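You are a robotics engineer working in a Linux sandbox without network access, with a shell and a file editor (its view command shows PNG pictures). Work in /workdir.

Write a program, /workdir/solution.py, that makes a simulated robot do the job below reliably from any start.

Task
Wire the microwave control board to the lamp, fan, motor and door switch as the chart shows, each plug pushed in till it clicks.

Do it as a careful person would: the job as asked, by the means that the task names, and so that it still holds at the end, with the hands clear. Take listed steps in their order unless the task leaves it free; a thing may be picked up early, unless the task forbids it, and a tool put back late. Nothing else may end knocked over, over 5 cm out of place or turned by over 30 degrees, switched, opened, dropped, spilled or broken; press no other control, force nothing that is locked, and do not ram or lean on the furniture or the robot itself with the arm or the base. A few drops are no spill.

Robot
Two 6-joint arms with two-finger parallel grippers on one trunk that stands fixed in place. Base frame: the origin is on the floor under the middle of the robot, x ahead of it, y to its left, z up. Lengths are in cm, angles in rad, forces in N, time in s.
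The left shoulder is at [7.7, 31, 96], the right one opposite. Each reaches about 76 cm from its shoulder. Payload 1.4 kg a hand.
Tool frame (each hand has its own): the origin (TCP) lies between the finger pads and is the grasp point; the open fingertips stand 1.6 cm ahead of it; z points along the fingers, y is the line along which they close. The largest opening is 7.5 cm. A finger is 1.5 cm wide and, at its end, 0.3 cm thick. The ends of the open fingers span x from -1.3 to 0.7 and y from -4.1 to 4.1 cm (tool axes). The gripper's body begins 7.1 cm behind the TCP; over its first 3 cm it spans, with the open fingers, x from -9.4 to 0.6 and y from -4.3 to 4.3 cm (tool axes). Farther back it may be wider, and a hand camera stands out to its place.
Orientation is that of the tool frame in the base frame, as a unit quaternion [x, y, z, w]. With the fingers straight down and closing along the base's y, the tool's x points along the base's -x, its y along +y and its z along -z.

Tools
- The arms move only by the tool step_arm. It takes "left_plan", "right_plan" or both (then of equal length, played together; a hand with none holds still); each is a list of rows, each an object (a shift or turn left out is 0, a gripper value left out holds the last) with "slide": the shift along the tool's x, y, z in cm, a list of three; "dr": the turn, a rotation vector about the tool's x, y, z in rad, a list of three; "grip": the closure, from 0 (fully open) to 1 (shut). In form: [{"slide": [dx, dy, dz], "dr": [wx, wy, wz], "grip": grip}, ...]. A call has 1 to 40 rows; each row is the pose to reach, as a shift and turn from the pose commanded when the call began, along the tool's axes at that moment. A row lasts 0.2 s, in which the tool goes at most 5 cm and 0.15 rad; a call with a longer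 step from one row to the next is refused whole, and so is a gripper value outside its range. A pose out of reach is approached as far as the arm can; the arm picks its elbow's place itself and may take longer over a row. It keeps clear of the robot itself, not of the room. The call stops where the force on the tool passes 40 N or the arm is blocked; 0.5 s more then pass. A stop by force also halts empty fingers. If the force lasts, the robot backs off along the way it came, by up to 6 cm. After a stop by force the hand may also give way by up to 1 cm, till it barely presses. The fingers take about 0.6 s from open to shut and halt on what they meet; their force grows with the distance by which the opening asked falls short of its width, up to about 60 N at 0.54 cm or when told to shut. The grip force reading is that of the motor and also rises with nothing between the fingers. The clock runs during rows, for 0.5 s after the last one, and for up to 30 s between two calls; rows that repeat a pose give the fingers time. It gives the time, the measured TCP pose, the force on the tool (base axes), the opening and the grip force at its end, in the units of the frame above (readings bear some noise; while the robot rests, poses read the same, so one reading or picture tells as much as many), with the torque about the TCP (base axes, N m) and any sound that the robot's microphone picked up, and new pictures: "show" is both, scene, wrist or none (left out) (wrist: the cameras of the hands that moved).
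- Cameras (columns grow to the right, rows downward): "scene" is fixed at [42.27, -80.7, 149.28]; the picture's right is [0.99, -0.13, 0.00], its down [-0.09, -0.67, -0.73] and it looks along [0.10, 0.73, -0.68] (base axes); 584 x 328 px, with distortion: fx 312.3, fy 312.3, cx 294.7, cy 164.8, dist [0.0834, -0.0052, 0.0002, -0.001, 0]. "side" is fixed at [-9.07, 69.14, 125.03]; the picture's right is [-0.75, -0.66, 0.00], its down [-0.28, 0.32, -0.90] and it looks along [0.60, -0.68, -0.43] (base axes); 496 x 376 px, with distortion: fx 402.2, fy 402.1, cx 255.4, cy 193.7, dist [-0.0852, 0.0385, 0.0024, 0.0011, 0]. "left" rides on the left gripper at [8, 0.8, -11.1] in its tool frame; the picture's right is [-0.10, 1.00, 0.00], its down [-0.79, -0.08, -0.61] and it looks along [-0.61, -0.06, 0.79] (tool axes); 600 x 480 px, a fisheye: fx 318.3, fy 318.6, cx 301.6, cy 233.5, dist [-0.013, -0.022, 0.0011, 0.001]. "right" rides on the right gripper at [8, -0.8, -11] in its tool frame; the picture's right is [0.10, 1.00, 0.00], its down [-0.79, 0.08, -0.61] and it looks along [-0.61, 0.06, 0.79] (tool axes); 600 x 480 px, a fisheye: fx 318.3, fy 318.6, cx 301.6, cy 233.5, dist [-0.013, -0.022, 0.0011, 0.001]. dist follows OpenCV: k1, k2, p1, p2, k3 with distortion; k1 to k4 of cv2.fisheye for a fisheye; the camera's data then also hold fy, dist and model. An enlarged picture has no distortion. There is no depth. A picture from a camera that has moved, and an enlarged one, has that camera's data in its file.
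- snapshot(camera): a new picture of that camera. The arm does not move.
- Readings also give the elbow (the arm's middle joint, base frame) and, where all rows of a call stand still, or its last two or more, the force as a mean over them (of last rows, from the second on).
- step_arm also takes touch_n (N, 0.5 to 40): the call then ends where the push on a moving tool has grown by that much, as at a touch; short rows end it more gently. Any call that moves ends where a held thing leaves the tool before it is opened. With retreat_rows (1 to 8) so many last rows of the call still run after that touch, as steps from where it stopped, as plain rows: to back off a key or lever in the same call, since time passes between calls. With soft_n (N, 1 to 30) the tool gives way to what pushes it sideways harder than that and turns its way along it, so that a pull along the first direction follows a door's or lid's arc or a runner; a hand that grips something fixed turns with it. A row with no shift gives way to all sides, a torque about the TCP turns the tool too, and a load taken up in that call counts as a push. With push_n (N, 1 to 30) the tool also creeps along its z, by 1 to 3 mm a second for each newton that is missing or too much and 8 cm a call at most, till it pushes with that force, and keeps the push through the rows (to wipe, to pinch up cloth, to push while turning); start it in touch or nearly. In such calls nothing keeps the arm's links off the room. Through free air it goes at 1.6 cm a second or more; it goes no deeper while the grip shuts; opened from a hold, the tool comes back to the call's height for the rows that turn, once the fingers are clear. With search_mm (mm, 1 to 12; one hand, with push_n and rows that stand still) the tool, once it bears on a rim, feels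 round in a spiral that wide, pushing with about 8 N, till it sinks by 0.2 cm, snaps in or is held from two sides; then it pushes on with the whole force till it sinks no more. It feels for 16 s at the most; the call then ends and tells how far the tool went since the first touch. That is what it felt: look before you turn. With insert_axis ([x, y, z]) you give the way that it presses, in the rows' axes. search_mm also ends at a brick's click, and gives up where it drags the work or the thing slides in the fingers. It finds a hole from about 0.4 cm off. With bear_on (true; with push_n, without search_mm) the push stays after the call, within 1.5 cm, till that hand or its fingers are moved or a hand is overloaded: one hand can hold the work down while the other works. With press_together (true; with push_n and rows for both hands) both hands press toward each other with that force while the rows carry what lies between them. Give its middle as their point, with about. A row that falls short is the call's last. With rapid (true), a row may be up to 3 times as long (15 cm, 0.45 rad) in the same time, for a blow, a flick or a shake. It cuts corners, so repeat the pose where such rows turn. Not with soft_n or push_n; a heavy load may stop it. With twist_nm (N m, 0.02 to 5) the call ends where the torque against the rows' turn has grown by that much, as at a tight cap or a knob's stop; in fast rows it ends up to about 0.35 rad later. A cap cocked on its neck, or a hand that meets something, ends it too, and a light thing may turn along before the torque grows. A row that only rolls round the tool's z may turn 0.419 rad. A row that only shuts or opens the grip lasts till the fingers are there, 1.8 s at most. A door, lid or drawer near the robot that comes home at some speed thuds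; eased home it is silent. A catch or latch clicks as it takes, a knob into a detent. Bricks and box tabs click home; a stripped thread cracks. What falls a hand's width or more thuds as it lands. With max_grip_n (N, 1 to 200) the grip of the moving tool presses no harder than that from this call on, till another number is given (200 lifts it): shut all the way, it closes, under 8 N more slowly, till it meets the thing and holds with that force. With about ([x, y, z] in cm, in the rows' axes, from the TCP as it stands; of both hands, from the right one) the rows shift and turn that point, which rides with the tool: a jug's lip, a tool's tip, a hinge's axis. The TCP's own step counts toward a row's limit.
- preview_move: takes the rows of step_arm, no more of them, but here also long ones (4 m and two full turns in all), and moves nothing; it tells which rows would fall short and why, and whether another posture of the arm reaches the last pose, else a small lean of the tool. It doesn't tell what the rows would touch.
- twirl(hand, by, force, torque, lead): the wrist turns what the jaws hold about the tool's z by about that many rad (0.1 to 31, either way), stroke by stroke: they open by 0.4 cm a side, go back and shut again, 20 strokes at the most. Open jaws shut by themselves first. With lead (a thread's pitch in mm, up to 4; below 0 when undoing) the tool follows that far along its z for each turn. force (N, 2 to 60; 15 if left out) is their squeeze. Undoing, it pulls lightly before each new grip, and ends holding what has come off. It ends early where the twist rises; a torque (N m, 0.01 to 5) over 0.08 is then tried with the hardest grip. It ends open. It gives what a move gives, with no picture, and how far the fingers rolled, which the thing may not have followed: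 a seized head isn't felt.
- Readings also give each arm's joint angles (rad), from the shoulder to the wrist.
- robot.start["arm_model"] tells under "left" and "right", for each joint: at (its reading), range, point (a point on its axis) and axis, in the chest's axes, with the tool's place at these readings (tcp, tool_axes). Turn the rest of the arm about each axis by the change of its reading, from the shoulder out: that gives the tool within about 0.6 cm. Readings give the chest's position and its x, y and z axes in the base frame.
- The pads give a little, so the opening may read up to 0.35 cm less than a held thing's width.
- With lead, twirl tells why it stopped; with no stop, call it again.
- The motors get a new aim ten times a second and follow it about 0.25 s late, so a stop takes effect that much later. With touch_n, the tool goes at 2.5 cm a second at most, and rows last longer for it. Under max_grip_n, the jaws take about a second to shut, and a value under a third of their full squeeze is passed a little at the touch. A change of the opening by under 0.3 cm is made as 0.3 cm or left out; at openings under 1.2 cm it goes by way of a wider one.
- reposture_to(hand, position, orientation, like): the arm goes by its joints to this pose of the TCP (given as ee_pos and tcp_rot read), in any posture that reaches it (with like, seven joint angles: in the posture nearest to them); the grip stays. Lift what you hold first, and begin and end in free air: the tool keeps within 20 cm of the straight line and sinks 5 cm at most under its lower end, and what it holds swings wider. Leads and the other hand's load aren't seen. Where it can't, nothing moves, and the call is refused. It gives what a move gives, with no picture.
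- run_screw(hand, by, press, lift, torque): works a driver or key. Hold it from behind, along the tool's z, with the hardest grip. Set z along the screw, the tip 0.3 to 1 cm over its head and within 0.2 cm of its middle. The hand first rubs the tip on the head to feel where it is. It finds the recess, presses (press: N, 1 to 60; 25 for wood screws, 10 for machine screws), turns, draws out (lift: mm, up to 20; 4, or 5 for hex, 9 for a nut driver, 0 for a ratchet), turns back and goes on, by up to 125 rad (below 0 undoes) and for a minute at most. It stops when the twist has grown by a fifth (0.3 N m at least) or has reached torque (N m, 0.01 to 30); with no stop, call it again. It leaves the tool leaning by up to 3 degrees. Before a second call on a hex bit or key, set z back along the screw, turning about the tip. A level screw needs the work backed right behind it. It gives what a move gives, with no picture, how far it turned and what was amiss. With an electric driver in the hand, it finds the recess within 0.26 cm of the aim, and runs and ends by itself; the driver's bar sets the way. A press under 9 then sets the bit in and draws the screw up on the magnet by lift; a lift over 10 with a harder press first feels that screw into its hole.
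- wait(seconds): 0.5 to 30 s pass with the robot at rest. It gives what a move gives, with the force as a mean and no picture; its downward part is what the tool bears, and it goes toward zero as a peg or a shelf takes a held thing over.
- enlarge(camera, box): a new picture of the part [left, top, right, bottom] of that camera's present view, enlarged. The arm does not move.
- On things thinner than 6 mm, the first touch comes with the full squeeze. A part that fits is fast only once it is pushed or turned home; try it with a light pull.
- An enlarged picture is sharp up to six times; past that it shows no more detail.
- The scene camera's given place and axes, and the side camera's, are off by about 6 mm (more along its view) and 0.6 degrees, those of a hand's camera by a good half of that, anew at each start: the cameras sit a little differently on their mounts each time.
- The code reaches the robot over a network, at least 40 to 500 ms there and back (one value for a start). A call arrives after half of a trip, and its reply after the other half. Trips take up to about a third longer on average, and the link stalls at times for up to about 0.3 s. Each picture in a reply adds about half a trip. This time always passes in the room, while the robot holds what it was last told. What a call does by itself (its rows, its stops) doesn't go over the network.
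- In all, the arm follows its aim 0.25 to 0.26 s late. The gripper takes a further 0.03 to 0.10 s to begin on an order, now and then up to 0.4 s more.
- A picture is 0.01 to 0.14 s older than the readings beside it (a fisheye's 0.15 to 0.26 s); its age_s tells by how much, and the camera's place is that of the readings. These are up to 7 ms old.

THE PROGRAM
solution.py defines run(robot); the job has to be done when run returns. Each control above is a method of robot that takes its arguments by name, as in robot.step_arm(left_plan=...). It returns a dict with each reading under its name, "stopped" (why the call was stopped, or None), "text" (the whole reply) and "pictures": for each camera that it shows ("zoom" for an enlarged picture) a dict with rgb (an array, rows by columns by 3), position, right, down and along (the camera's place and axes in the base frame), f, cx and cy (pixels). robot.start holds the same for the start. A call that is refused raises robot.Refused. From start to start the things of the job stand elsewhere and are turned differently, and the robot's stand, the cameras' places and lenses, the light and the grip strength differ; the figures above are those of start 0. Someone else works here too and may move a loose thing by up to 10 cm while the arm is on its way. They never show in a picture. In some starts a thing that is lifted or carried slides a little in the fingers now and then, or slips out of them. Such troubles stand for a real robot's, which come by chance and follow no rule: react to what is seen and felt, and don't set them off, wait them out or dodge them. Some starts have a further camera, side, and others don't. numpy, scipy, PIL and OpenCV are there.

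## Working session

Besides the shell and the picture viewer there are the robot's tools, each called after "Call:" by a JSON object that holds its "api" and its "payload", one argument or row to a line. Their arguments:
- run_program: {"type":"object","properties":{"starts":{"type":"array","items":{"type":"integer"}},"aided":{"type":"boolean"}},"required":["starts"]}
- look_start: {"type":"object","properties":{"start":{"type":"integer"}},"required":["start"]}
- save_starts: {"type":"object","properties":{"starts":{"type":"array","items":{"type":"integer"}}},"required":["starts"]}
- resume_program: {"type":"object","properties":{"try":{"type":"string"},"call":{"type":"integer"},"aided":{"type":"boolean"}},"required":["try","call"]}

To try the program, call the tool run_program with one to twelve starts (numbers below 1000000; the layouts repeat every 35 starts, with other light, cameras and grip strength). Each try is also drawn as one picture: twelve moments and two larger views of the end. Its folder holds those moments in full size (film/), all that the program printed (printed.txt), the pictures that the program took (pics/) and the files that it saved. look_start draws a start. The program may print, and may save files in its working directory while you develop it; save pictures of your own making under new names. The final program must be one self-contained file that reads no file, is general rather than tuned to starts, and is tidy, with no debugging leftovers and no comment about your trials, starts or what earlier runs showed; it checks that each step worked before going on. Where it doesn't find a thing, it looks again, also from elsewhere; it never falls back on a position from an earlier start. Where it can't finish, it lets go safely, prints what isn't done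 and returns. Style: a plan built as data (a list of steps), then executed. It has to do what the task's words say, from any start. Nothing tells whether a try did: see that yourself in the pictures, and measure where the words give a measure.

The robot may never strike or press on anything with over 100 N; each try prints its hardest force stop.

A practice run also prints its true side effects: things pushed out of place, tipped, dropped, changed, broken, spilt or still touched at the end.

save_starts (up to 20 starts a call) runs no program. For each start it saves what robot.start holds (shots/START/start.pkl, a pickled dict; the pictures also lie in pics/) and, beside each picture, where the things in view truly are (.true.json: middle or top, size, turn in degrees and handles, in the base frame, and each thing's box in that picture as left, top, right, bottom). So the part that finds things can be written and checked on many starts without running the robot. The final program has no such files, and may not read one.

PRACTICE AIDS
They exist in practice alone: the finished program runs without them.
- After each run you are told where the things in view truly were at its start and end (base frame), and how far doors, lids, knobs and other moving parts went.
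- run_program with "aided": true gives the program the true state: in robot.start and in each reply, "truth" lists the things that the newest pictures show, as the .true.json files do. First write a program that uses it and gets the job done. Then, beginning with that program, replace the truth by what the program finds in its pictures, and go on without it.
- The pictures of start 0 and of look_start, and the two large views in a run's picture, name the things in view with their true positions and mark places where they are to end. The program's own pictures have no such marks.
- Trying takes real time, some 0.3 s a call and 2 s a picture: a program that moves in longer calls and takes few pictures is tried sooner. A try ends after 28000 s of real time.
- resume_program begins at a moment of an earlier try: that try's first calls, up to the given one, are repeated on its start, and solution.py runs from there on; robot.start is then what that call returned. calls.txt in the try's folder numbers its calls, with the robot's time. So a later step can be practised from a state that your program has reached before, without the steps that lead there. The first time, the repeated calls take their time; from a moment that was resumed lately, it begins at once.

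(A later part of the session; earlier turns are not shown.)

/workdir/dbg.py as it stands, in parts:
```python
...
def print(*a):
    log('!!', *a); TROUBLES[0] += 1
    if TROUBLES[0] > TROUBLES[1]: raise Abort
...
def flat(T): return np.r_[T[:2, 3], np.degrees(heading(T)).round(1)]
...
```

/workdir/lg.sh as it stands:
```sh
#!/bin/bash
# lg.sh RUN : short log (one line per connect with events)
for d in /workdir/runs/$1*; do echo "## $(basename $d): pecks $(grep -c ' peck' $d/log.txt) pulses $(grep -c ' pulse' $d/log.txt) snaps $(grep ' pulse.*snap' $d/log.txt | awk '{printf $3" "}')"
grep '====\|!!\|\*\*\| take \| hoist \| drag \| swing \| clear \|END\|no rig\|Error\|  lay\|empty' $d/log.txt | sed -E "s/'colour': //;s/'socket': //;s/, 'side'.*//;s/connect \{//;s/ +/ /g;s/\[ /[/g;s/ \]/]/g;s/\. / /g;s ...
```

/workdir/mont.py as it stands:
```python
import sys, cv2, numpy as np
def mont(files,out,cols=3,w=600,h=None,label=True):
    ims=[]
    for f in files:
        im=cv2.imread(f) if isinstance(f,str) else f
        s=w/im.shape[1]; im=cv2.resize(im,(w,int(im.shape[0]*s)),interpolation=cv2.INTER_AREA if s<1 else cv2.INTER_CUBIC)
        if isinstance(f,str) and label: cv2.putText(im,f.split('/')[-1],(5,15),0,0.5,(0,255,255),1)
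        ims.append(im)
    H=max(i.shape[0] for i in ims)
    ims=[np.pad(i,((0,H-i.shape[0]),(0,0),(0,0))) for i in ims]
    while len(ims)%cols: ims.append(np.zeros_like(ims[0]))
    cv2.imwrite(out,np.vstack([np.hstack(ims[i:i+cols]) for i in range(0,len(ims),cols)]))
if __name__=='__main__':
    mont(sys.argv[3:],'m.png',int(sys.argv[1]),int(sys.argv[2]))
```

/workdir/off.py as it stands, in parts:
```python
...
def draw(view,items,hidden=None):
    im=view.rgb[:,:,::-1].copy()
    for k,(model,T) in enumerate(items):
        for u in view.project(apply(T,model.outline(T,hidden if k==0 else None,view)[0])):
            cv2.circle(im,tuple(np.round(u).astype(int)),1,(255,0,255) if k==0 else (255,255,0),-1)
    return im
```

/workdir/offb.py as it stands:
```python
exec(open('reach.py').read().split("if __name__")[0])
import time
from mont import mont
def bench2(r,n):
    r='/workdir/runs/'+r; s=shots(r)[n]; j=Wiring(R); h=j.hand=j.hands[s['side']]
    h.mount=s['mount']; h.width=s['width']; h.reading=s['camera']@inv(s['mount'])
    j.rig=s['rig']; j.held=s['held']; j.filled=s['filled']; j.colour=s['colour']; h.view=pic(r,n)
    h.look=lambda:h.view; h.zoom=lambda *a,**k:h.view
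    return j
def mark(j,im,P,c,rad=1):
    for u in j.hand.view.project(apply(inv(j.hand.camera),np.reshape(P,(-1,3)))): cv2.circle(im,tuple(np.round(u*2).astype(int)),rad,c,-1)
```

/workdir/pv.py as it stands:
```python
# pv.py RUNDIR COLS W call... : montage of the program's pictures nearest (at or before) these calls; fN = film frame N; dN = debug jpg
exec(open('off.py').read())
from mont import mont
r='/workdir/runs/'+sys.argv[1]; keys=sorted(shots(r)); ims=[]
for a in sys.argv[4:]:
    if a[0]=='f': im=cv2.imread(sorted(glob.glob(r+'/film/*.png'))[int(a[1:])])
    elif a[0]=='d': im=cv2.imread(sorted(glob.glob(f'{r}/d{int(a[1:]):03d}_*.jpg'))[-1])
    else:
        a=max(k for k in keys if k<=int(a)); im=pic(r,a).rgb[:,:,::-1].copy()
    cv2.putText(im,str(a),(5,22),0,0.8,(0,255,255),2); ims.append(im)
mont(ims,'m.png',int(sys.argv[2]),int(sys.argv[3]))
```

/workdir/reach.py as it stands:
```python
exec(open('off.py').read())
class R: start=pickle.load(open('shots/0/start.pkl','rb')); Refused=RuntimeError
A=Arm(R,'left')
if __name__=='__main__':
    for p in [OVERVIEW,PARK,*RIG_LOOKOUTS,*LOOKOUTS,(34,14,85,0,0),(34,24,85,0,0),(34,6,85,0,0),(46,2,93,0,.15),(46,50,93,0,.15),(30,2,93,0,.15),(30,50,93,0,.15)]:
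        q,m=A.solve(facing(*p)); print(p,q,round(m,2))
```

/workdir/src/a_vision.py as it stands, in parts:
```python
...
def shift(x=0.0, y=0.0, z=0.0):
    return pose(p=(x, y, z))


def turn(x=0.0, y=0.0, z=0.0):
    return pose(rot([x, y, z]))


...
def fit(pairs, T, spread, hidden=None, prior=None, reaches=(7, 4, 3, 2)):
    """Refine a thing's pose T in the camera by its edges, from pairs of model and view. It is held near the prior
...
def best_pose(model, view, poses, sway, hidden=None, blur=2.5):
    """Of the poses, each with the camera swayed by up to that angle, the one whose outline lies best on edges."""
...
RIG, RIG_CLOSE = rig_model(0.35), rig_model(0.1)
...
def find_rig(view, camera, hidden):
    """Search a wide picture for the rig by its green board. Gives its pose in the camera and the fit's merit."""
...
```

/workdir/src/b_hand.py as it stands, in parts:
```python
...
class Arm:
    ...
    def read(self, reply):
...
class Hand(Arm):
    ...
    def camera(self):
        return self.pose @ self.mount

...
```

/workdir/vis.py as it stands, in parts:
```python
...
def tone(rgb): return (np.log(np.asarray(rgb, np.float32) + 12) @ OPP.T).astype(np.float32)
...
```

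View /workdir/m1.png

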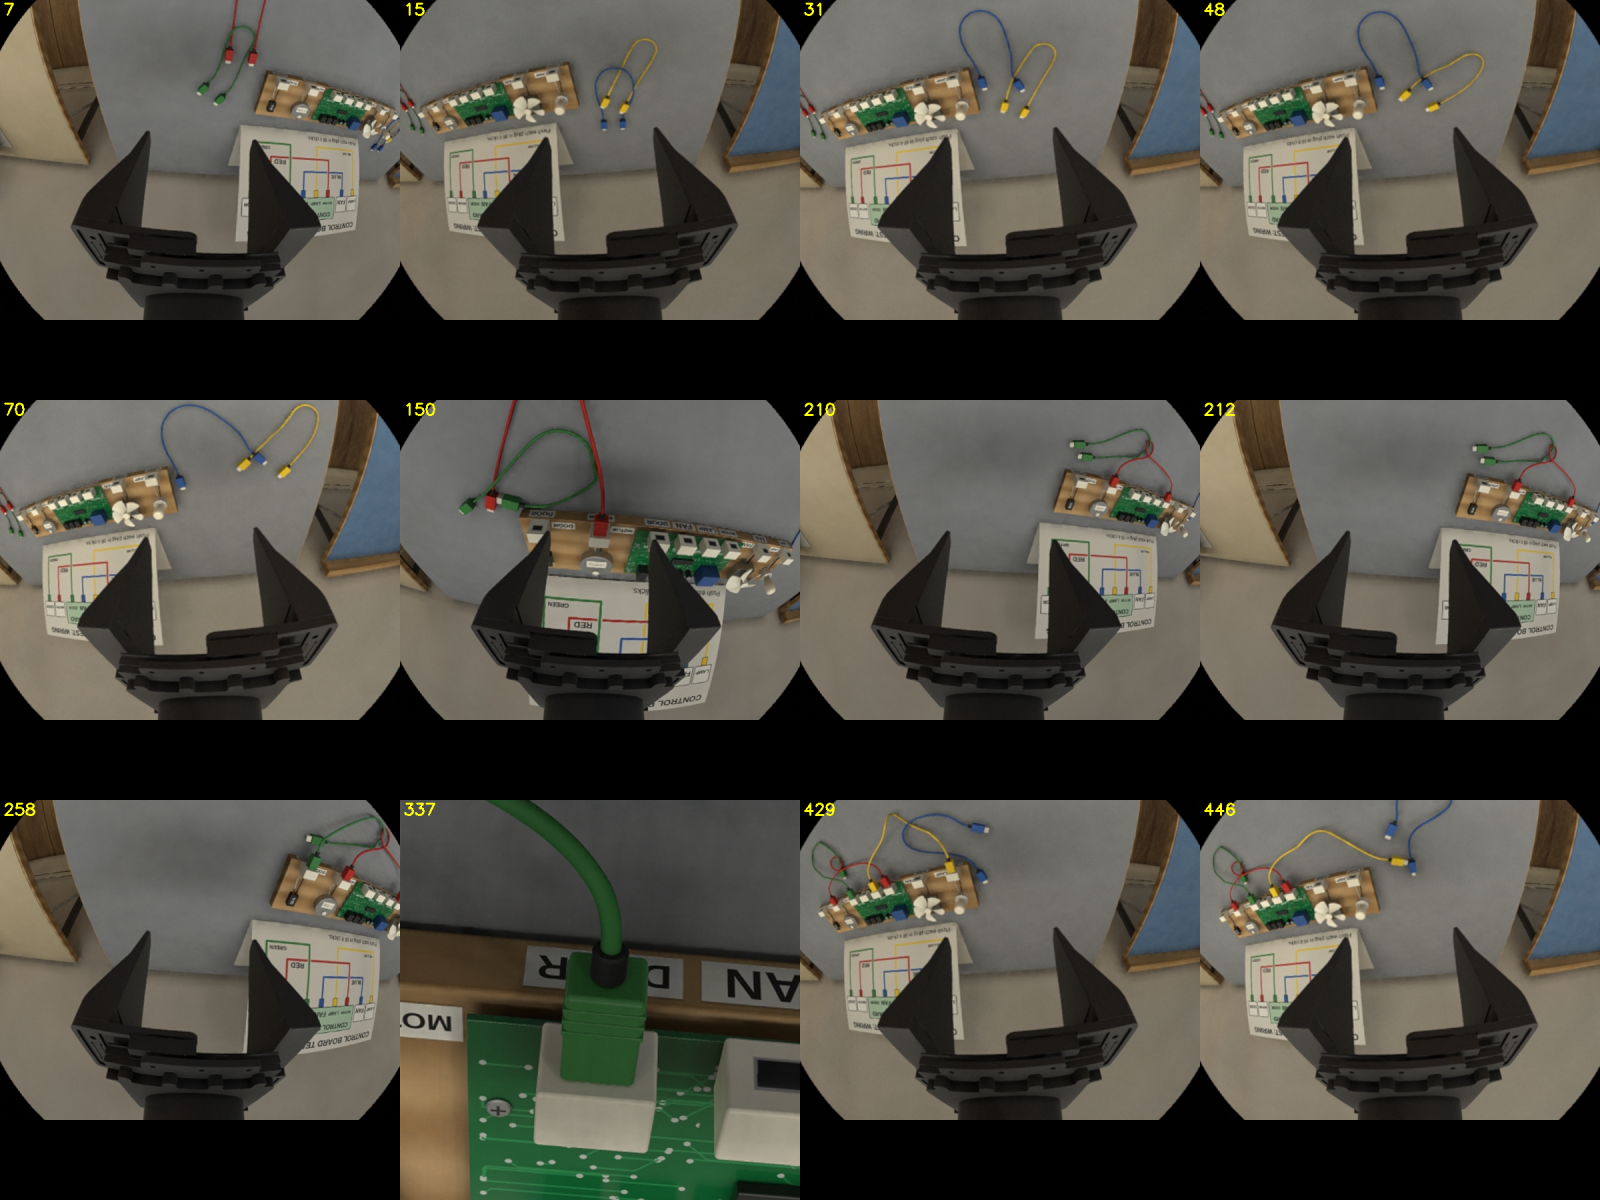

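View /workdir/m.png

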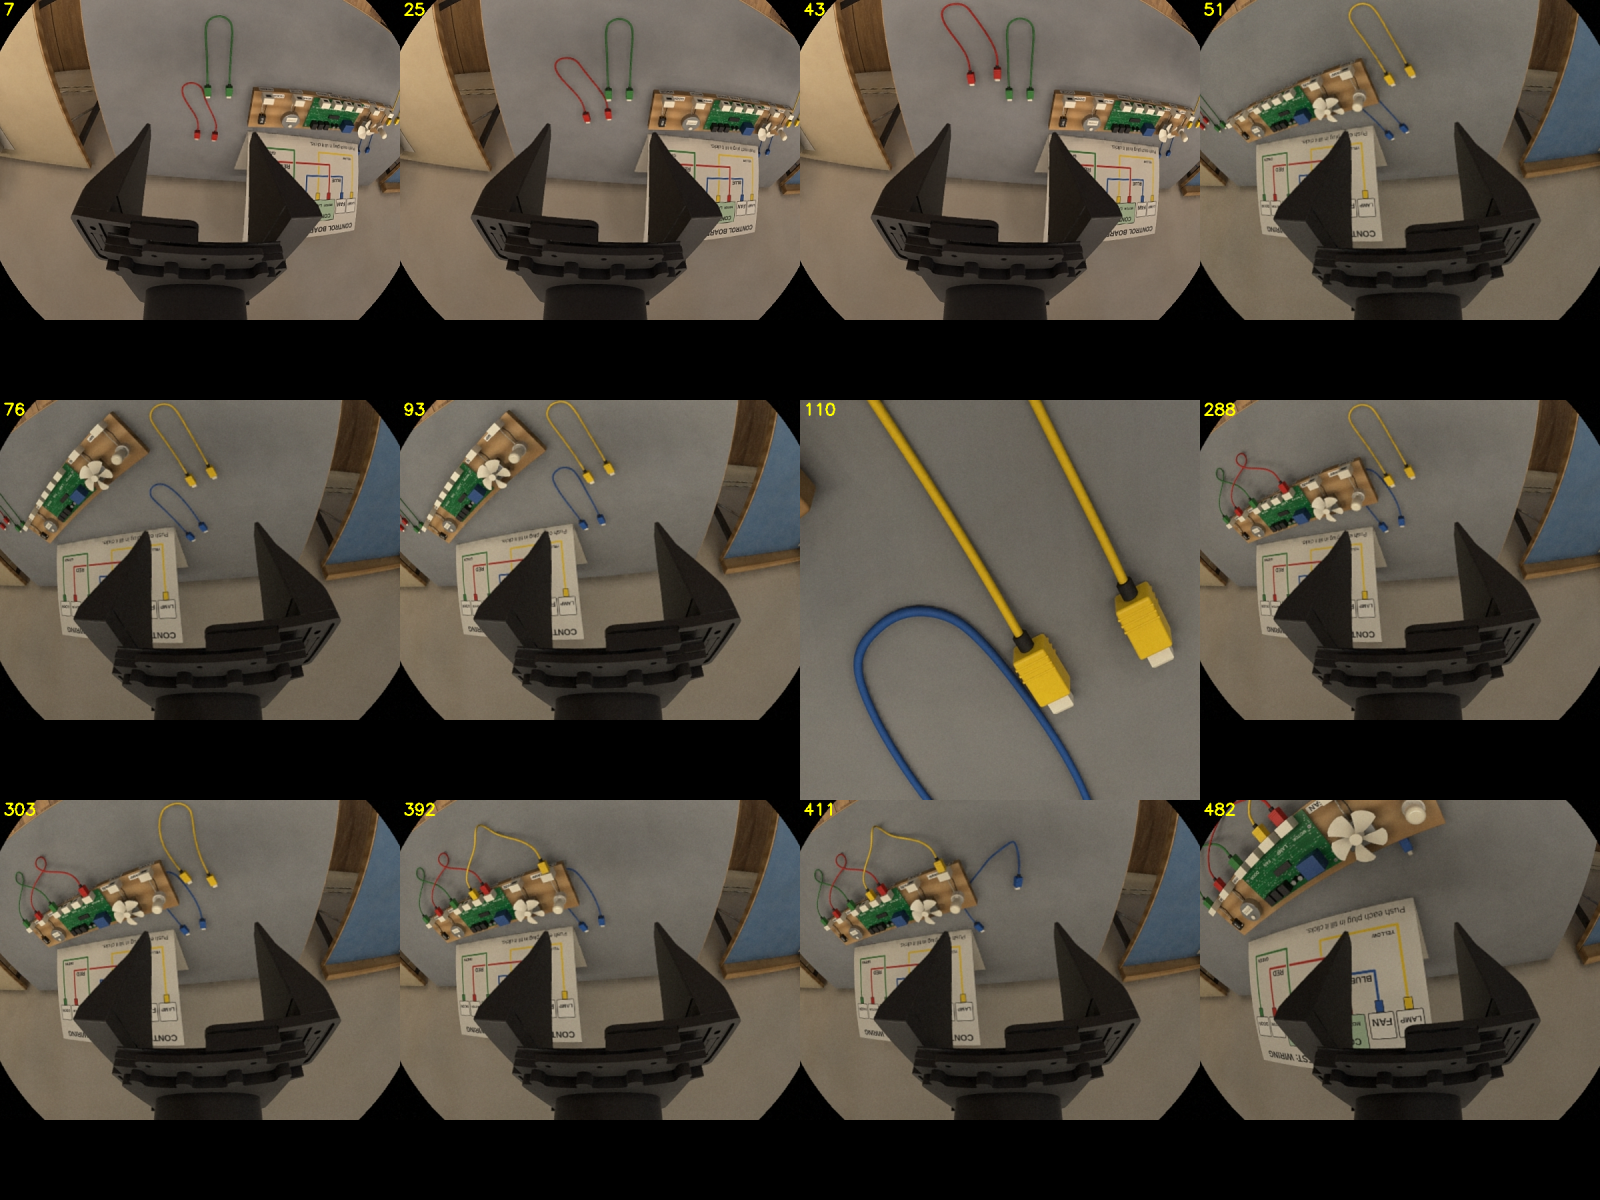

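```bash
cd /workdir && ./lg.sh 035_start118 | cut -c1-1000; grep -n -E "hoist|clear|found|remote|entangled" runs/035_start118/log.txt | cut -c1-200; grep -n -B14 -A3 "out of sight" runs/035_start118/log.txt | cut -c1-170; cat t10.py t13.py
```

```text
## 035_start118: pecks 7 pulses 13 snaps 31 28 28 25 28 25 28 
 | 5 no rig 0.0 0.27 | 16 swing [-7.88 -24.77] 0.44 2.38 [-0.3 -1.12 2.13] | 34 hoist green [45.16 -16.3 45] [-0 -8.6 -0] 18.0 10 | 34 clear [34 -36 99.1] plugs to [48.57 -26.89] 57 | 57 swing [-25.32 -8.15] 0.44 2.38 [0.45 -0.96 4.65]
 124 green, 5 | 127 insert right(50,-28,-7;-1,1) 0.44 | 164 hoist red [54.31 -22.07 -84.5] [-0 -8.6 -0] 17.0 4 | 164 clear [34 -22 -61.3] plugs to [50.81 -25.54] 29
 221 red, 2 | 224 move right(48,-28,-43;-1,0) 0.44 | 236 lay [36 -20 -9.3] 0.0 | 250 insert left(35,-20,-12;-1,3) 0.6 | 268 no rig 0.24 0.35 | 268 !! red harness: the rig is out of sight | 269 lay [40 16 -9.8] 0.0 | 281 move left(39,15,37;-89,2) 0.44 | 295 lay [38 12 -26.1] 62.0 | 305 move left(39,13,-8;77,2) 0.44 | 333 lay [36 10 -6.1] -62.0 | 344 move left(36,8,-3;84,2) 0.44 | 361 lay [38 10 -52.2] 62.0 | 370 move left(38,11,-32;77,2) 0.44 | 388 lay [36 16 -5.9] -62.0 | 399 move left(36,14,5;79,2) 0.44 | 413 lay [36 14 -51.9] 62.0 | 424 move left(37,14,-47;89,2) 0.52 | 438 lay [38 18 -26.4] -62.0 | 450 move left(38,16,-24;81,2) 0.52 | 472 lay [36 8 -6.4] 62.0 | 481 move right(37,8,-38;84,1) 0.44 | 514 lay [36 6 39.8] -62.0 | 523 drag None(36,4,-16;80,2) None | 524 drag left [31.24 3.7 45.4] [-0 -8.6 -0] to [40 12 10] 6.5 | 542 move right(38,11,11;-89,1) 0.44 | 556 lay [36 6 39.6] -62.0 | 563 !! not done: the red plug is not home in socket 3 from the left | 566 hoist blue [46.59 45.11
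 624 blue, 4 | 627 insert left(51,48,43;-0,0) 0.44 | 670 hoist yellow [59.37 41.47 47.5] [-0 -25.2 -0] 18.1 4 | 670 clear [38 42 59.7] plugs to [55.04 39.83] 29
 772 red, 2 | 778 drag None(39,3,-20;-1,-17) None | 779 drag left [33.01 3.31 19.8] [-0 -8.6 -0] to [36 8 64.8] 6.1 | 798 move left(34,6,22;-89,2) 0.44 | 809 lay [36 6 -6] -62.0 | 818 move left(36,4,-2;59,2) 0.44 | 845 lay [36 10 -26.4] 62.0 | 854 move left(38,11,-18;72,3) 0.68 | 867 lay [36 18 -6.2] -62.0 | 876 drag None(36,16,23;46,-13) None | 876 drag left [31.89 10.99 71.7] [-0 -8.6 -0] to [42 18 39.2] 7.8 | 892 drag None(42,15,5;66,0) None | 892 drag left [38.68 14.33 47.6] [-0 -8.6 -0] to [40 14 -80.8] 4.8 | 901 END 1267 cpu 80 18:37:50
18:  34   entangled {'green': 0, 'red': 1} {'green': 8.496168380987378, 'red': 2.188671102420111}
19:  34   hoist green [ 45.16 -16.3   45.  ] [-0.  -8.6 -0. ] 18.0 10
20:  34   clear [ 34.  -36.   99.1] plugs to [ 48.57 -26.89] 57
26:  51   found {'green': ('right', 18.58577683141648), 'red': ('right', 36.36907186773484)} True
41:  79   found {'green': ('right', 18.58577683141648), 'red': ('right', 36.36907186773484), 'yellow': ('left', 34.934446764359556), 'blue': ('left', 32.33308957781941)} False
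43:  82   remote green 25.3 False True
92: 164   remote red 51.0 False False
93: 164   hoist red [ 54.31 -22.07 -84.5 ] [-0.  -8.6 -0. ] 17.0 4
94: 164   clear [ 34.  -22.  -61.3] plugs to [ 50.81 -25.54] 29
100: 182   remote red 31.3 False True
238: 566   remote blue 45.1 False True
239: 566   hoist blue [ 46.59  45.11 -61.8 ] [-0.  -8.6 -0. ] 18.5 4
240: 566   clear [ 34.  42. -63.] plugs to [50.59 46.45] 34
246: 583   remote blue 29.2 False True
292: 670   remote yellow 39.8 False False
293: 670   hoist yellow [59.37 41.47 47.5 ] [ -0.  -25.2  -0. ] 18.1 4
294: 670   clear [38.  42.  59.7] plugs to [55.04 39.83] 29
300: 690   remote yellow 19.5 False True
128- 227   down 4 [ 48.26 -28.33 -43.2 ] [0. 1.] miss [-0.15  0.03 -4.04 -0.4  -0.2   0.5 ] 0.97 0
129- 229   down 1.2 [ 48.12 -28.22 -43.2 ] [-0.  1.] miss [-0.18 -0.05 -1.07 -0.3  -0.   -0.1 ] 0.98 0
130- 235   down 0 [ 48.18 -28.21 -43.4 ] [0. 1.] miss [-0.05  0.04  0.15  0.    0.7  -0.  ] 0.99 4
131- 236   gripped 1.4
132- 236   lay [ 36.  -20.   -9.3] 0.0
133- 249   rig [53.2   7.11 -9.8 ] 0.58 0.58 [-1.84  4.09] -0.04
134- 250   spot [ 35.36 -20.16  74.66] 0.99 [ 35.9  -20.31  74.55  -0.6    2.8  -12.4 ]
135- 250  take insert left [ 35.84 -20.31 -12.4 ] [-1.  3.] 0.6
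136- 257   down 4 [ 35.09 -22.38  -9.2 ] [-1.  2.] miss [-0.29 -2.14 -3.15  0.2  -0.4   3.4 ] 0.96 3
137- 259   down 1.2 [ 34.78 -22.32  -9.  ] [-2.  2.] miss [-0.18 -0.05 -1.46  0.2  -0.2   0.6 ] 0.87 0
138- 263   down 0 [ 34.83 -22.34  -9.1 ] [-2.  2.] miss [ 0.02  0.08  0.06 -0.1   0.7  -0.1 ] 1.0 2
139- 264   gripped 1.36
140- 266   held [ 0.02 -0.05  0.01  0.    0.8   0.  ] 1.36 0.98/1.00
141- 268   no rig 0.24 0.35
142: 268 !! red harness: the rig is out of sight
143- 269   lay [40.  16.  -9.8] 0.0
144- 280   rig [51.85  7.17 -6.  ] 0.66 0.66 [0.54 3.38] -0.05
145- 281   spot [38.93 15.49 74.66] 0.98 [39.53 15.92 74.5  86.6  31.   27.1 ]
exec(open("offb.py").read())
ims=[]
for a in sys.argv[1:]:
    r,n=a.split(':'); j=bench2(r,int(n)); j.see_bench()
    im=cv2.resize(j.hand.view.rgb[:,:,::-1],None,fx=2,fy=2)
    print('##',a,j.hand.side,flat(j.rig),{c:(len(j.spots[c]),len(j.leads[c]),len(j.loose_lead(c)),j.pinned(c)) for c in COLOURS})
    for c in COLOURS: mark(j,im,j.leads[c],(255,0,255)); mark(j,im,j.loose_lead(c),(255,255,255)); mark(j,im,j.spots[c],(0,0,0),4)
    ims.append(im[120:520,200:900] if j.hand.sign>0 else im[120:520,300:1000])
mont(ims,'m.png',2,800)
# offline dry run of untangle's / bring's choices on saved overview pictures
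exec(open("offb.py").read())
def log(*a): print('   ',*a)
ims=[]
for a in sys.argv[1:]:
    r,n,col,lift=a.split(':'); j=bench2(r,int(n)); j.see_bench(); j.colour=col
    im=cv2.resize(j.hand.view.rgb[:,:,::-1],None,fx=2,fy=2)
    t=time.time()
    print('##',a,flat(j.rig),j.ends(col)[:,:2].round().tolist(),'handy',j.handy(col),'in',j.lies_in(col,j.rig))
    hand,stretch,grasp,along=j.pinch_for(j.draped(col) or j.stretches_from(j.ends(col)),LEAD/2)
    way=j.clear_way(stretch,grasp,LEAD/2-1.3,int(lift),j.rig)
    print(flat(stretch),show(grasp@inv(pinch(0)))[3:],round(along,1),[flat(T).round().tolist() for T in way],round(time.time()-t,1))
    W=np.array([T[:3,3] for T in way]); W=np.concatenate([np.linspace(a,b,6) for a,b in zip(W,W[1:])])
    tr=trailed(j.ends(col).mean(axis=0)[:2],W,17.2)
    mark(j,im,W*(1,1,0)+(0,0,74),(255,0,255),3); mark(j,im,tr,(255,255,0),3); mark(j,im,stretch[:3,3],(0,0,0),5); mark(j,im,np.linspace(W[-1],tr[-1],30),(255,255,255),2)
    ims.append(im[60:620,150:1050])
mont(ims,'m.png',3,620)
```

```bash
cd /workdir && python3 pv.py 035_start118 4 400 33 51 164 182 223 249 267 280 304 343 369 398; cat offb.py off.py
```

```text
exec(open('reach.py').read().split("if __name__")[0])
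import time
from mont import mont
def bench2(r,n):
    r='/workdir/runs/'+r; s=shots(r)[n]; j=Wiring(R); h=j.hand=j.hands[s['side']]
    h.mount=s['mount']; h.width=s['width']; h.reading=s['camera']@inv(s['mount'])
    j.rig=s['rig']; j.held=s['held']; j.filled=s['filled']; j.colour=s['colour']; h.view=pic(r,n)
    h.look=lambda:h.view; h.zoom=lambda *a,**k:h.view
    return j
def mark(j,im,P,c,rad=1):
    for u in j.hand.view.project(apply(inv(j.hand.camera),np.reshape(P,(-1,3)))): cv2.circle(im,tuple(np.round(u*2).astype(int)),rad,c,-1)
# offline helpers
import pickle, json, glob, re, sys, os
src=''.join(open(f).read() for f in sorted(glob.glob('/workdir/src/[a-d]_*.py')))
exec('\n'.join(l for l in src.split('\n') if not l.endswith('#D')))
np.set_printoptions(suppress=True,precision=2,linewidth=200,legacy='1.25')
def show(T): return np.r_[T[:3,3],np.degrees(rotvec(T[:3,:3])).round(1)]
def flat(T): return np.r_[T[:2, 3], np.degrees(heading(T)).round(1)]
def rundir(r): return glob.glob(f'/workdir/runs/{r:03d}_*')[0] if isinstance(r,int) else r
def pic(r,n,grey=None):
    files=sorted([f for f in glob.glob(f'{rundir(r)}/pics/*.png') if not os.path.basename(f).startswith('000')],key=lambda f:int(os.path.basename(f).split('_')[0]))
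    keys=sorted(shots(r)); hands=[f for f in files if '_scene' not in f and not ('_zoom' in f and norm(np.subtract(json.load(open(f[:-4]+'.json'))['position'],json.load(open(rundir(r)+'/pics/000_scene.json'))['position']))<1)]
    f=hands[keys.index(n)+len(hands)-len(keys)]
    d=json.load(open(f[:-4]+'.json')); d['rgb']=cv2.imread(f)[:,:,::-1].copy()
    return View(d,grey)
import functools
@functools.cache
def shots(r): return pickle.load(open(rundir(r)+'/shots.pkl','rb'))
def bench(r,n,S=None):
    s=(S or shots(r))[n]; j=Wiring.__new__(Wiring); h=Hand.__new__(Hand)
    h.side=s['side']; h.sign=1 if s['side']=='left' else -1; h.mount=s['mount']; h.width=s['width']; h.tilt=np.zeros(3); h.rise=0.; h.points=np.array([[7.7,31*h.sign,96]]); h.reading=s['camera']@inv(s['mount'])
    j.hand=h; j.rig=s['rig']; j.held=s['held']; j.filled=s.get('filled',s.get('seated')); j.colour=s['colour']
    v=pic(r,n); 
    if v.lens is None: v=pic(r,n,s['grey'])
    h.view=v
    return j,v
def draw(view,items,hidden=None):
    im=view.rgb[:,:,::-1].copy()
    for k,(model,T) in enumerate(items):
        for u in view.project(apply(T,model.outline(T,hidden if k==0 else None,view)[0])):
            cv2.circle(im,tuple(np.round(u).astype(int)),1,(255,0,255) if k==0 else (255,255,0),-1)
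    return im
```

View /workdir/m.png

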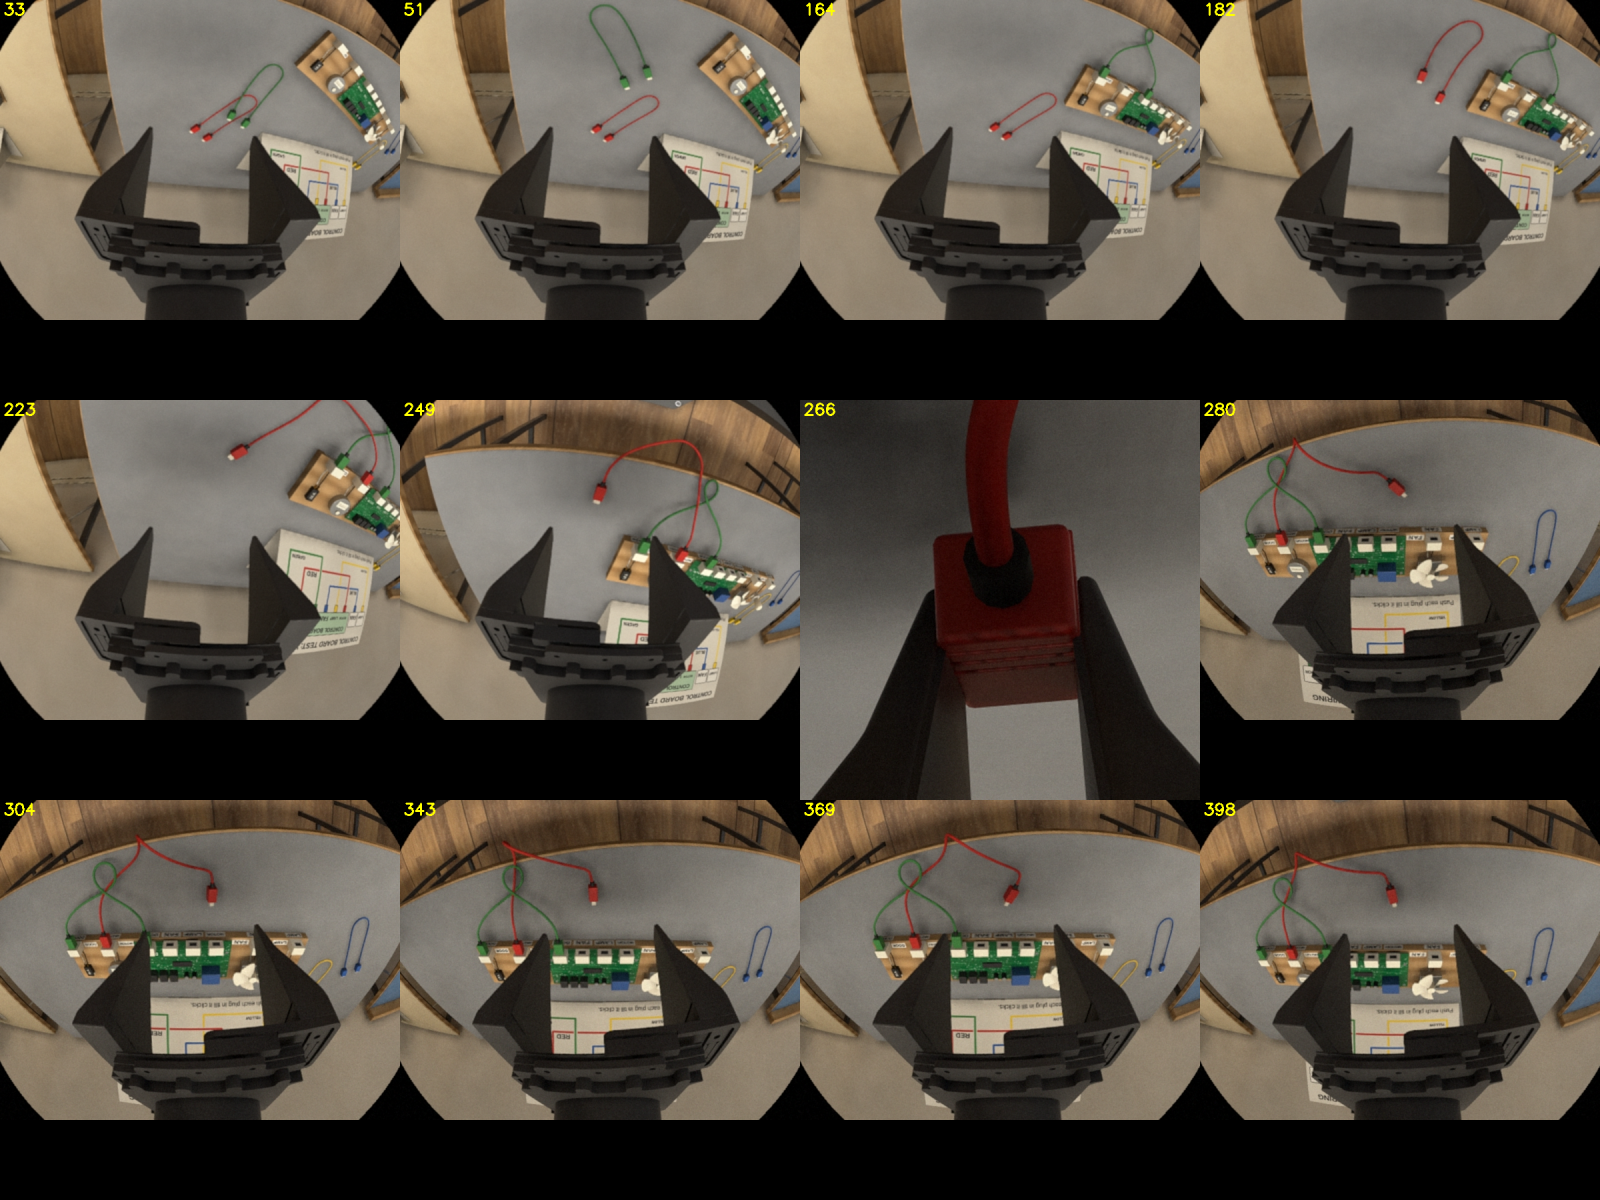

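```bash
cd /workdir && cat > t14.py <<'EOF'
exec(open("offb.py").read())
ims=[]
for a in sys.argv[1:]:
    r,n=a.split(':'); j=bench2(r,int(n)); h=j.hand; view=h.view
    T0=inv(h.camera)@j.rig
    t=time.time()
    T=best_pose(RIG,view,[T0],0.08,j.hidden)[0]; T1,m1=fit([(RIG,view)],T,(2,2,2,.1,.1,.1),j.hidden,reaches=(7,5,4,3,2)); t1=time.time()-t
    t=time.time()
    G=[T0@shift(dx,dy)@turn(z=a) for a in (-0.12,-0.06,0,0.06,0.12) for dx,dy in ((0,0),(2,0),(-2,0),(0,2),(0,-2))]
    res=[fit([(RIG,view)],T,(2,2,2,.1,.1,.1),j.hidden,reaches=(7,5,4,3,2)) for T in best_pose(RIG,view,G,0.12,j.hidden)[:3]]
    T2,m2=max(res,key=lambda i:i[1]); t2=time.time()-t
    T3,m3=find_rig(view,h.camera,j.hidden)
    print(a,flat(j.rig),'plain',flat(h.camera@T1),round(m1,2),round(t1,1),'multi',flat(h.camera@T2),[round(m,2) for _,m in res],round(t2,1),'find',flat(h.camera@T3) if m3 else None,round(m3,2))
    ims+=[draw(view,[(RIG,T0)],j.hidden),draw(view,[(RIG,T2)],j.hidden)]
mont(ims,'m.png',2,700)
EOF
python3 t14.py 035_start118:268 035_start119:360; cp m.png m1.png; python3 t10.py 035_start108:7 035_start128:7;  ./lg.sh 035_start128 | cut -c1-700
```

```text
035_start118:268 [53.2   7.11 -9.8 ] plain [ 52.33   6.14 -10.7 ] 0.24 0.1 multi [51.81  6.85 -6.4 ] [0.85, 0.85, 0.85] 0.9 find [52.03 11.   -4.3 ] 0.35
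035_start119:360 [57.24  2.52  4.7 ] plain [57.97  3.68  7.5 ] 0.2 0.1 multi [59.39  1.91 -4.3 ] [0.48, 0.82, 0.41] 0.7 find [58.9  -0.94  2.3 ] 0.37
## 035_start108:7 right [52.01  3.71  0.8 ] {'yellow': (0, 107, 0, False), 'blue': (2, 160, 129, True), 'green': (2, 181, 56, False), 'red': (2, 246, 137, False)}
## 035_start128:7 right [53.79 -3.19 -0.3 ] {'yellow': (0, 93, 0, False), 'blue': (2, 101, 86, True), 'green': (2, 233, 198, False), 'red': (1, 194, 152, False)}
## 035_start128: pecks 2 pulses 2 snaps 25 25 
 | 18 hoist blue [50.03 28 86.6] [-0 -8.6 -0] 18.5 4 | 18 clear [34 30 72.9] plugs to [51.16 30.83] 30
 79 blue, 4 | 82 insert left(50,34,36;1,0) 0.44 | 117 hoist yellow [51 21.67 -157] [13.5 -0 179.5] 18.5 14 | 117 clear [34 38 179.2] plugs to [48.67 29.06] 43 | 134 hoist yellow [61.93 41.36 -163.1] [39.3 -0 175.7] 11.8 4 | 134 clear [46 56 -89.7] plugs to [43.15 39.06] 60
 149 yellow, 0 | 153 drag None(46,38,-93;60,-4) None | 153 !! yellow harness: there is no free place for the plug | 157 drag None(46,47,-120;1,-0) None | 157 !! yellow harness: there is no free place for the plug | 163 drag None(46,37,-92;53,-2) None | 163 !! yellow harness: there is no free place for the plug | 167 drag None(46,47,-119;3,0) None | 167 !! yellow harness: there is no free place for the plug | 170 drag None(46,48,-124;29,16) None | 170 !! yellow harness: there is no free place for the plug | 174 drag None(46,38,-92;59,-3) None | 174 !! yellow harness: there is no free place for the plug | 178 drag None(46,37,-93;54,-3) None | 178 !! yellow harness: there is no free place for t
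```

View /workdir/m1.png

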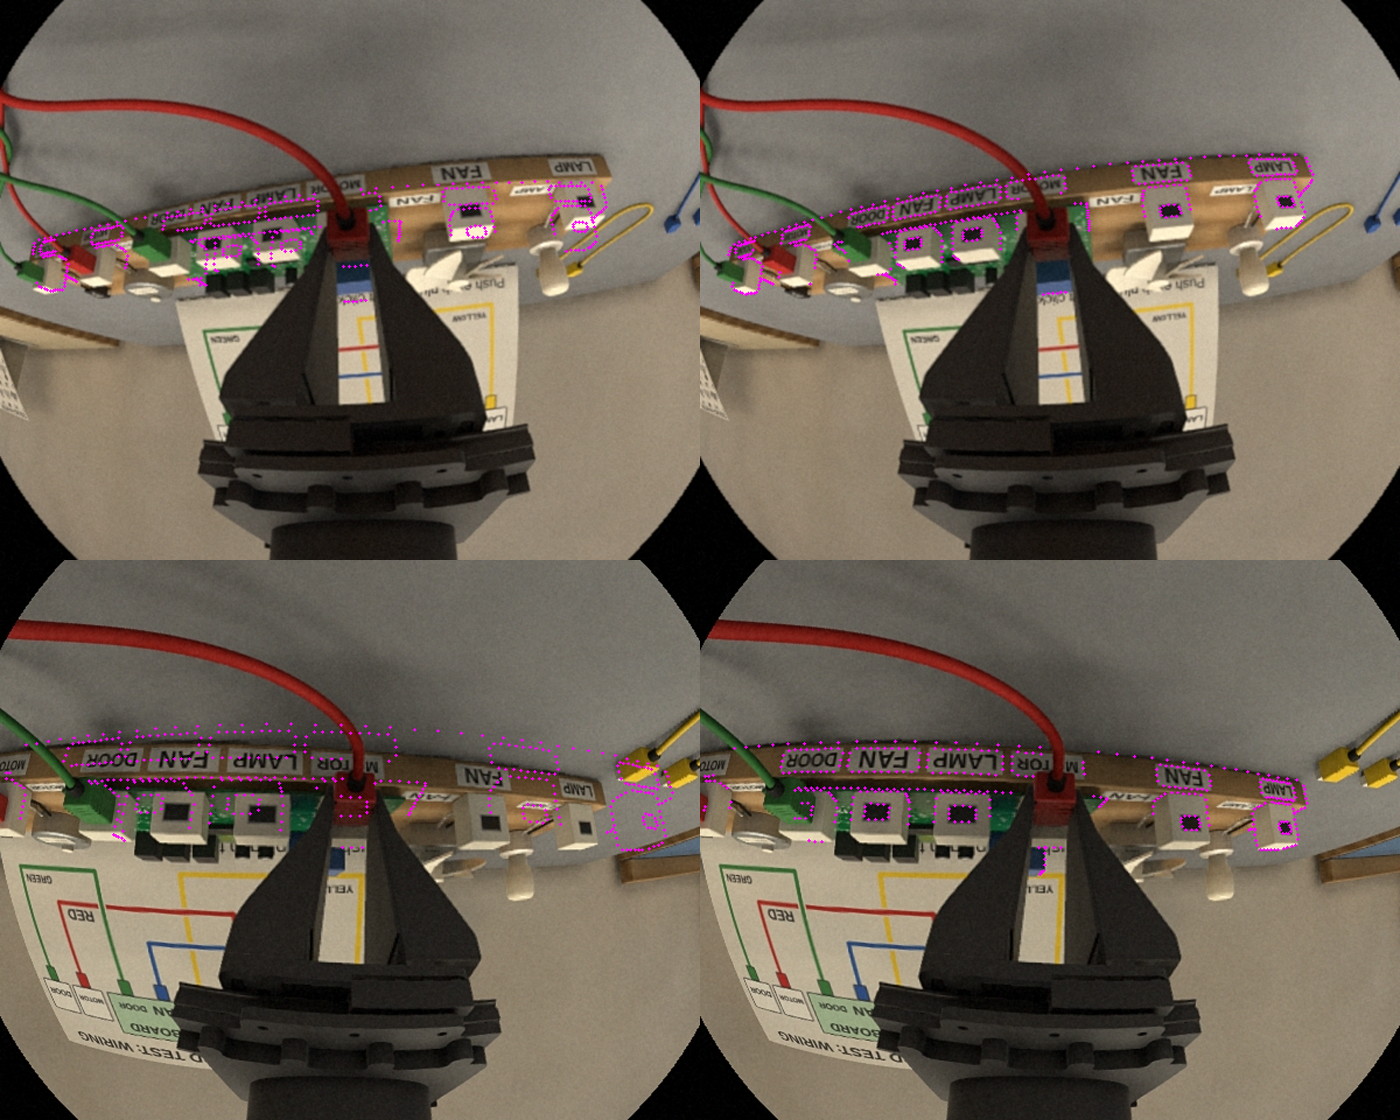

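View /workdir/m.png

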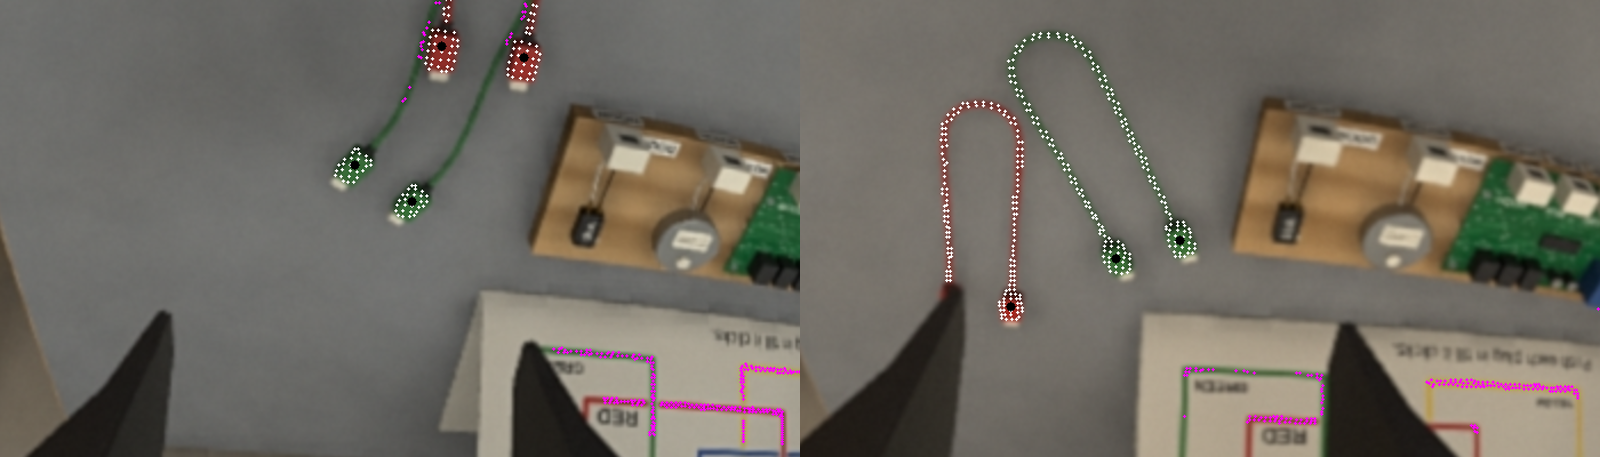

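```bash
cd /workdir && cat > t15.py <<'EOF'
exec(open("offb.py").read())
j=bench2('035_start108',7); v=j.hand.view
print(v.grey, v.rgb[120,330], v.rgb[100,250])
for row in (70,90,105,115,125):
    seg=v.tone[row,305:360]
    ch=np.hypot(seg[:,1],seg[:,2]); hue=np.degrees(np.arctan2(seg[:,2],seg[:,1]))
    print(row,' '.join(f'{l:.2f}/{h:.0f}/{c:.2f}' for l,h,c in zip(seg[:,0],hue,ch) if l<-0.1))
    print('   bg',np.median(seg,axis=0))
EOF
python3 t15.py
```

```text
[2.88 0.02 0.09] [101 103 100] [101  99  97]
70 -0.10/-106/0.07 -0.12/-106/0.07 -0.13/-107/0.07 -0.14/-110/0.08 -0.16/-117/0.08 -0.18/-137/0.08 -0.22/-168/0.11 -0.31/173/0.18 -0.41/164/0.23 -0.43/159/0.19 -0.38/157/0.08 -0.33/-124/0.01 -0.35/-26/0.04 -0.47/-4/0.07 -0.59/16/0.16 -0.61/24/0.28 -0.56/26/0.33 -0.53/26/0.29 -0.44/17/0.16 -0.31/-30/0.06 -0.22/-89/0.06 -0.18/-103/0.07 -0.17/-105/0.08 -0.17/-105/0.08 -0.16/-105/0.08 -0.14/-106/0.08 -0.13/-108/0.07 -0.11/-108/0.07
   bg [-0.1  -0.02 -0.07]
90 -0.10/-112/0.07 -0.11/-111/0.07 -0.12/-110/0.07 -0.12/-112/0.07 -0.13/-127/0.08 -0.16/-157/0.09 -0.24/-180/0.16 -0.33/170/0.23 -0.36/171/0.24 -0.30/-179/0.16 -0.26/-159/0.08 -0.25/-32/0.03 -0.25/18/0.15 -0.21/26/0.28 -0.11/29/0.33 -0.14/33/0.46 -0.17/32/0.50 -0.18/33/0.53 -0.19/32/0.55 -0.21/31/0.56 -0.23/30/0.55 -0.22/28/0.45 -0.18/23/0.28 -0.15/6/0.12 -0.13/-59/0.06 -0.13/-101/0.07 -0.13/-109/0.08 -0.12/-109/0.08 -0.12/-110/0.07 -0.12/-109/0.07 -0.12/-108/0.07 -0.11/-107/0.07 -0.11/-109/0.07 -0.11/-109/0.08
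   bg [-0.12 -0.02 -0.07]
105 -0.10/-126/0.08 -0.14/-151/0.09 -0.22/-177/0.15 -0.29/172/0.23 -0.30/170/0.25 -0.24/176/0.19 -0.16/-165/0.12 -0.11/-139/0.09 -0.11/-136/0.08 -0.18/-165/0.11 -0.27/177/0.18 -0.29/174/0.21
   bg [-0.07 -0.03 -0.07]
115 -0.10/-109/0.08 -0.12/-109/0.08 -0.13/-111/0.07 -0.14/-116/0.07 -0.15/-131/0.08 -0.18/-156/0.10 -0.24/-176/0.14 -0.30/174/0.21 -0.30/173/0.23 -0.25/178/0.19 -0.17/-168/0.12 -0.13/-147/0.09 -0.10/-124/0.08 -0.12/-152/0.10 -0.19/-176/0.15 -0.26/175/0.22 -0.24/176/0.21 -0.16/-174/0.15
   bg [-0.07 -0.03 -0.07]
125 -0.60/168/0.31 -0.67/166/0.35 -0.67/168/0.31 -0.64/174/0.22 -0.64/-177/0.14 -0.67/-167/0.11 -0.64/-172/0.13 -0.56/179/0.15 -0.44/-179/0.15 -0.28/-166/0.12 -0.16/-145/0.10 -0.10/-158/0.10 -0.16/-178/0.16 -0.24/173/0.22 -0.24/172/0.23 -0.17/179/0.17
   bg [-0.05 -0.03 -0.07]
```

```bash
cd /workdir && sed -n '/remote yellow/,+22p' runs/035_start128/log.txt | head -24 | cut -c1-170; python3 pv.py 035_start128 3 520 15 116 117 127 133 148
```

```text
 116   remote yellow 20.2 True True
 117   hoist yellow [  51.     21.67 -157.  ] [ 13.5  -0.  179.5] 18.5 14
 117   clear [ 34.   38.  179.2] plugs to [48.67 29.06] 43
 120   lead 3.5 [  51.51   20.16 -157.  ]
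 122   lead 1.2 [  51.52   20.05 -157.  ]
 127   pinched -1.1 0.0 [ 0.02 -0.14  0.88] [-4.51  1.66  1.91]
 129   landed 0.0 [-0.19 -0.41 -0.03] [ 1.28 -1.12  6.27]
 134   rig [54.21 -3.89 -3.3 ] 0.66 0.66 [-0.92  0.05] 0.54
 134   remote yellow 38.0 False False
 134   hoist yellow [  61.93   41.36 -163.1 ] [ 39.3  -0.  175.7] 11.8 4
 134   clear [ 46.   56.  -89.7] plugs to [43.15 39.06] 60
 138   lead 3.5 [  62.63   40.18 -163.1 ]
 140   lead 1.2 [  62.88   39.74 -163.1 ]
 144   pinched -0.75 0.15 [-0.56  0.06 -0.46] [-0.05  0.6   7.22]
 146   landed 0.15 [ 0.23 -0.09 -0.28] [-1.58 -1.95  3.14]
 149 ==== connect {'colour': 'yellow', 'socket': 0, 'side': 'left'} 212 cpu 10 18:18:27
 151   rig [53.8 -3.9 -3.7] 0.68 0.68 [-0.7   0.56] 0.54
 152   spot [46.54 38.41 74.66] 0.95 [ 46.41  37.94  75.21  42.9  -50.5  -81.9 ]
 153   spot [47.02 48.39 74.66] 0.96 [  46.55   47.79   75.18   -1.2    -0.7  -120.1 ]
 153  take drag None [ 46.67  38.   -93.2 ] [60. -4.] None
 153 !! yellow harness: there is no free place for the plug
 155   rig [53.56 -4.05 -3.5 ] 0.69 0.69 [-0.43 -0.05] 0.27
 156   spot [46.31 38.15 74.66] 0.96 [ 46.42  37.55  75.02  39.3  -45.5  -84.1 ]
```

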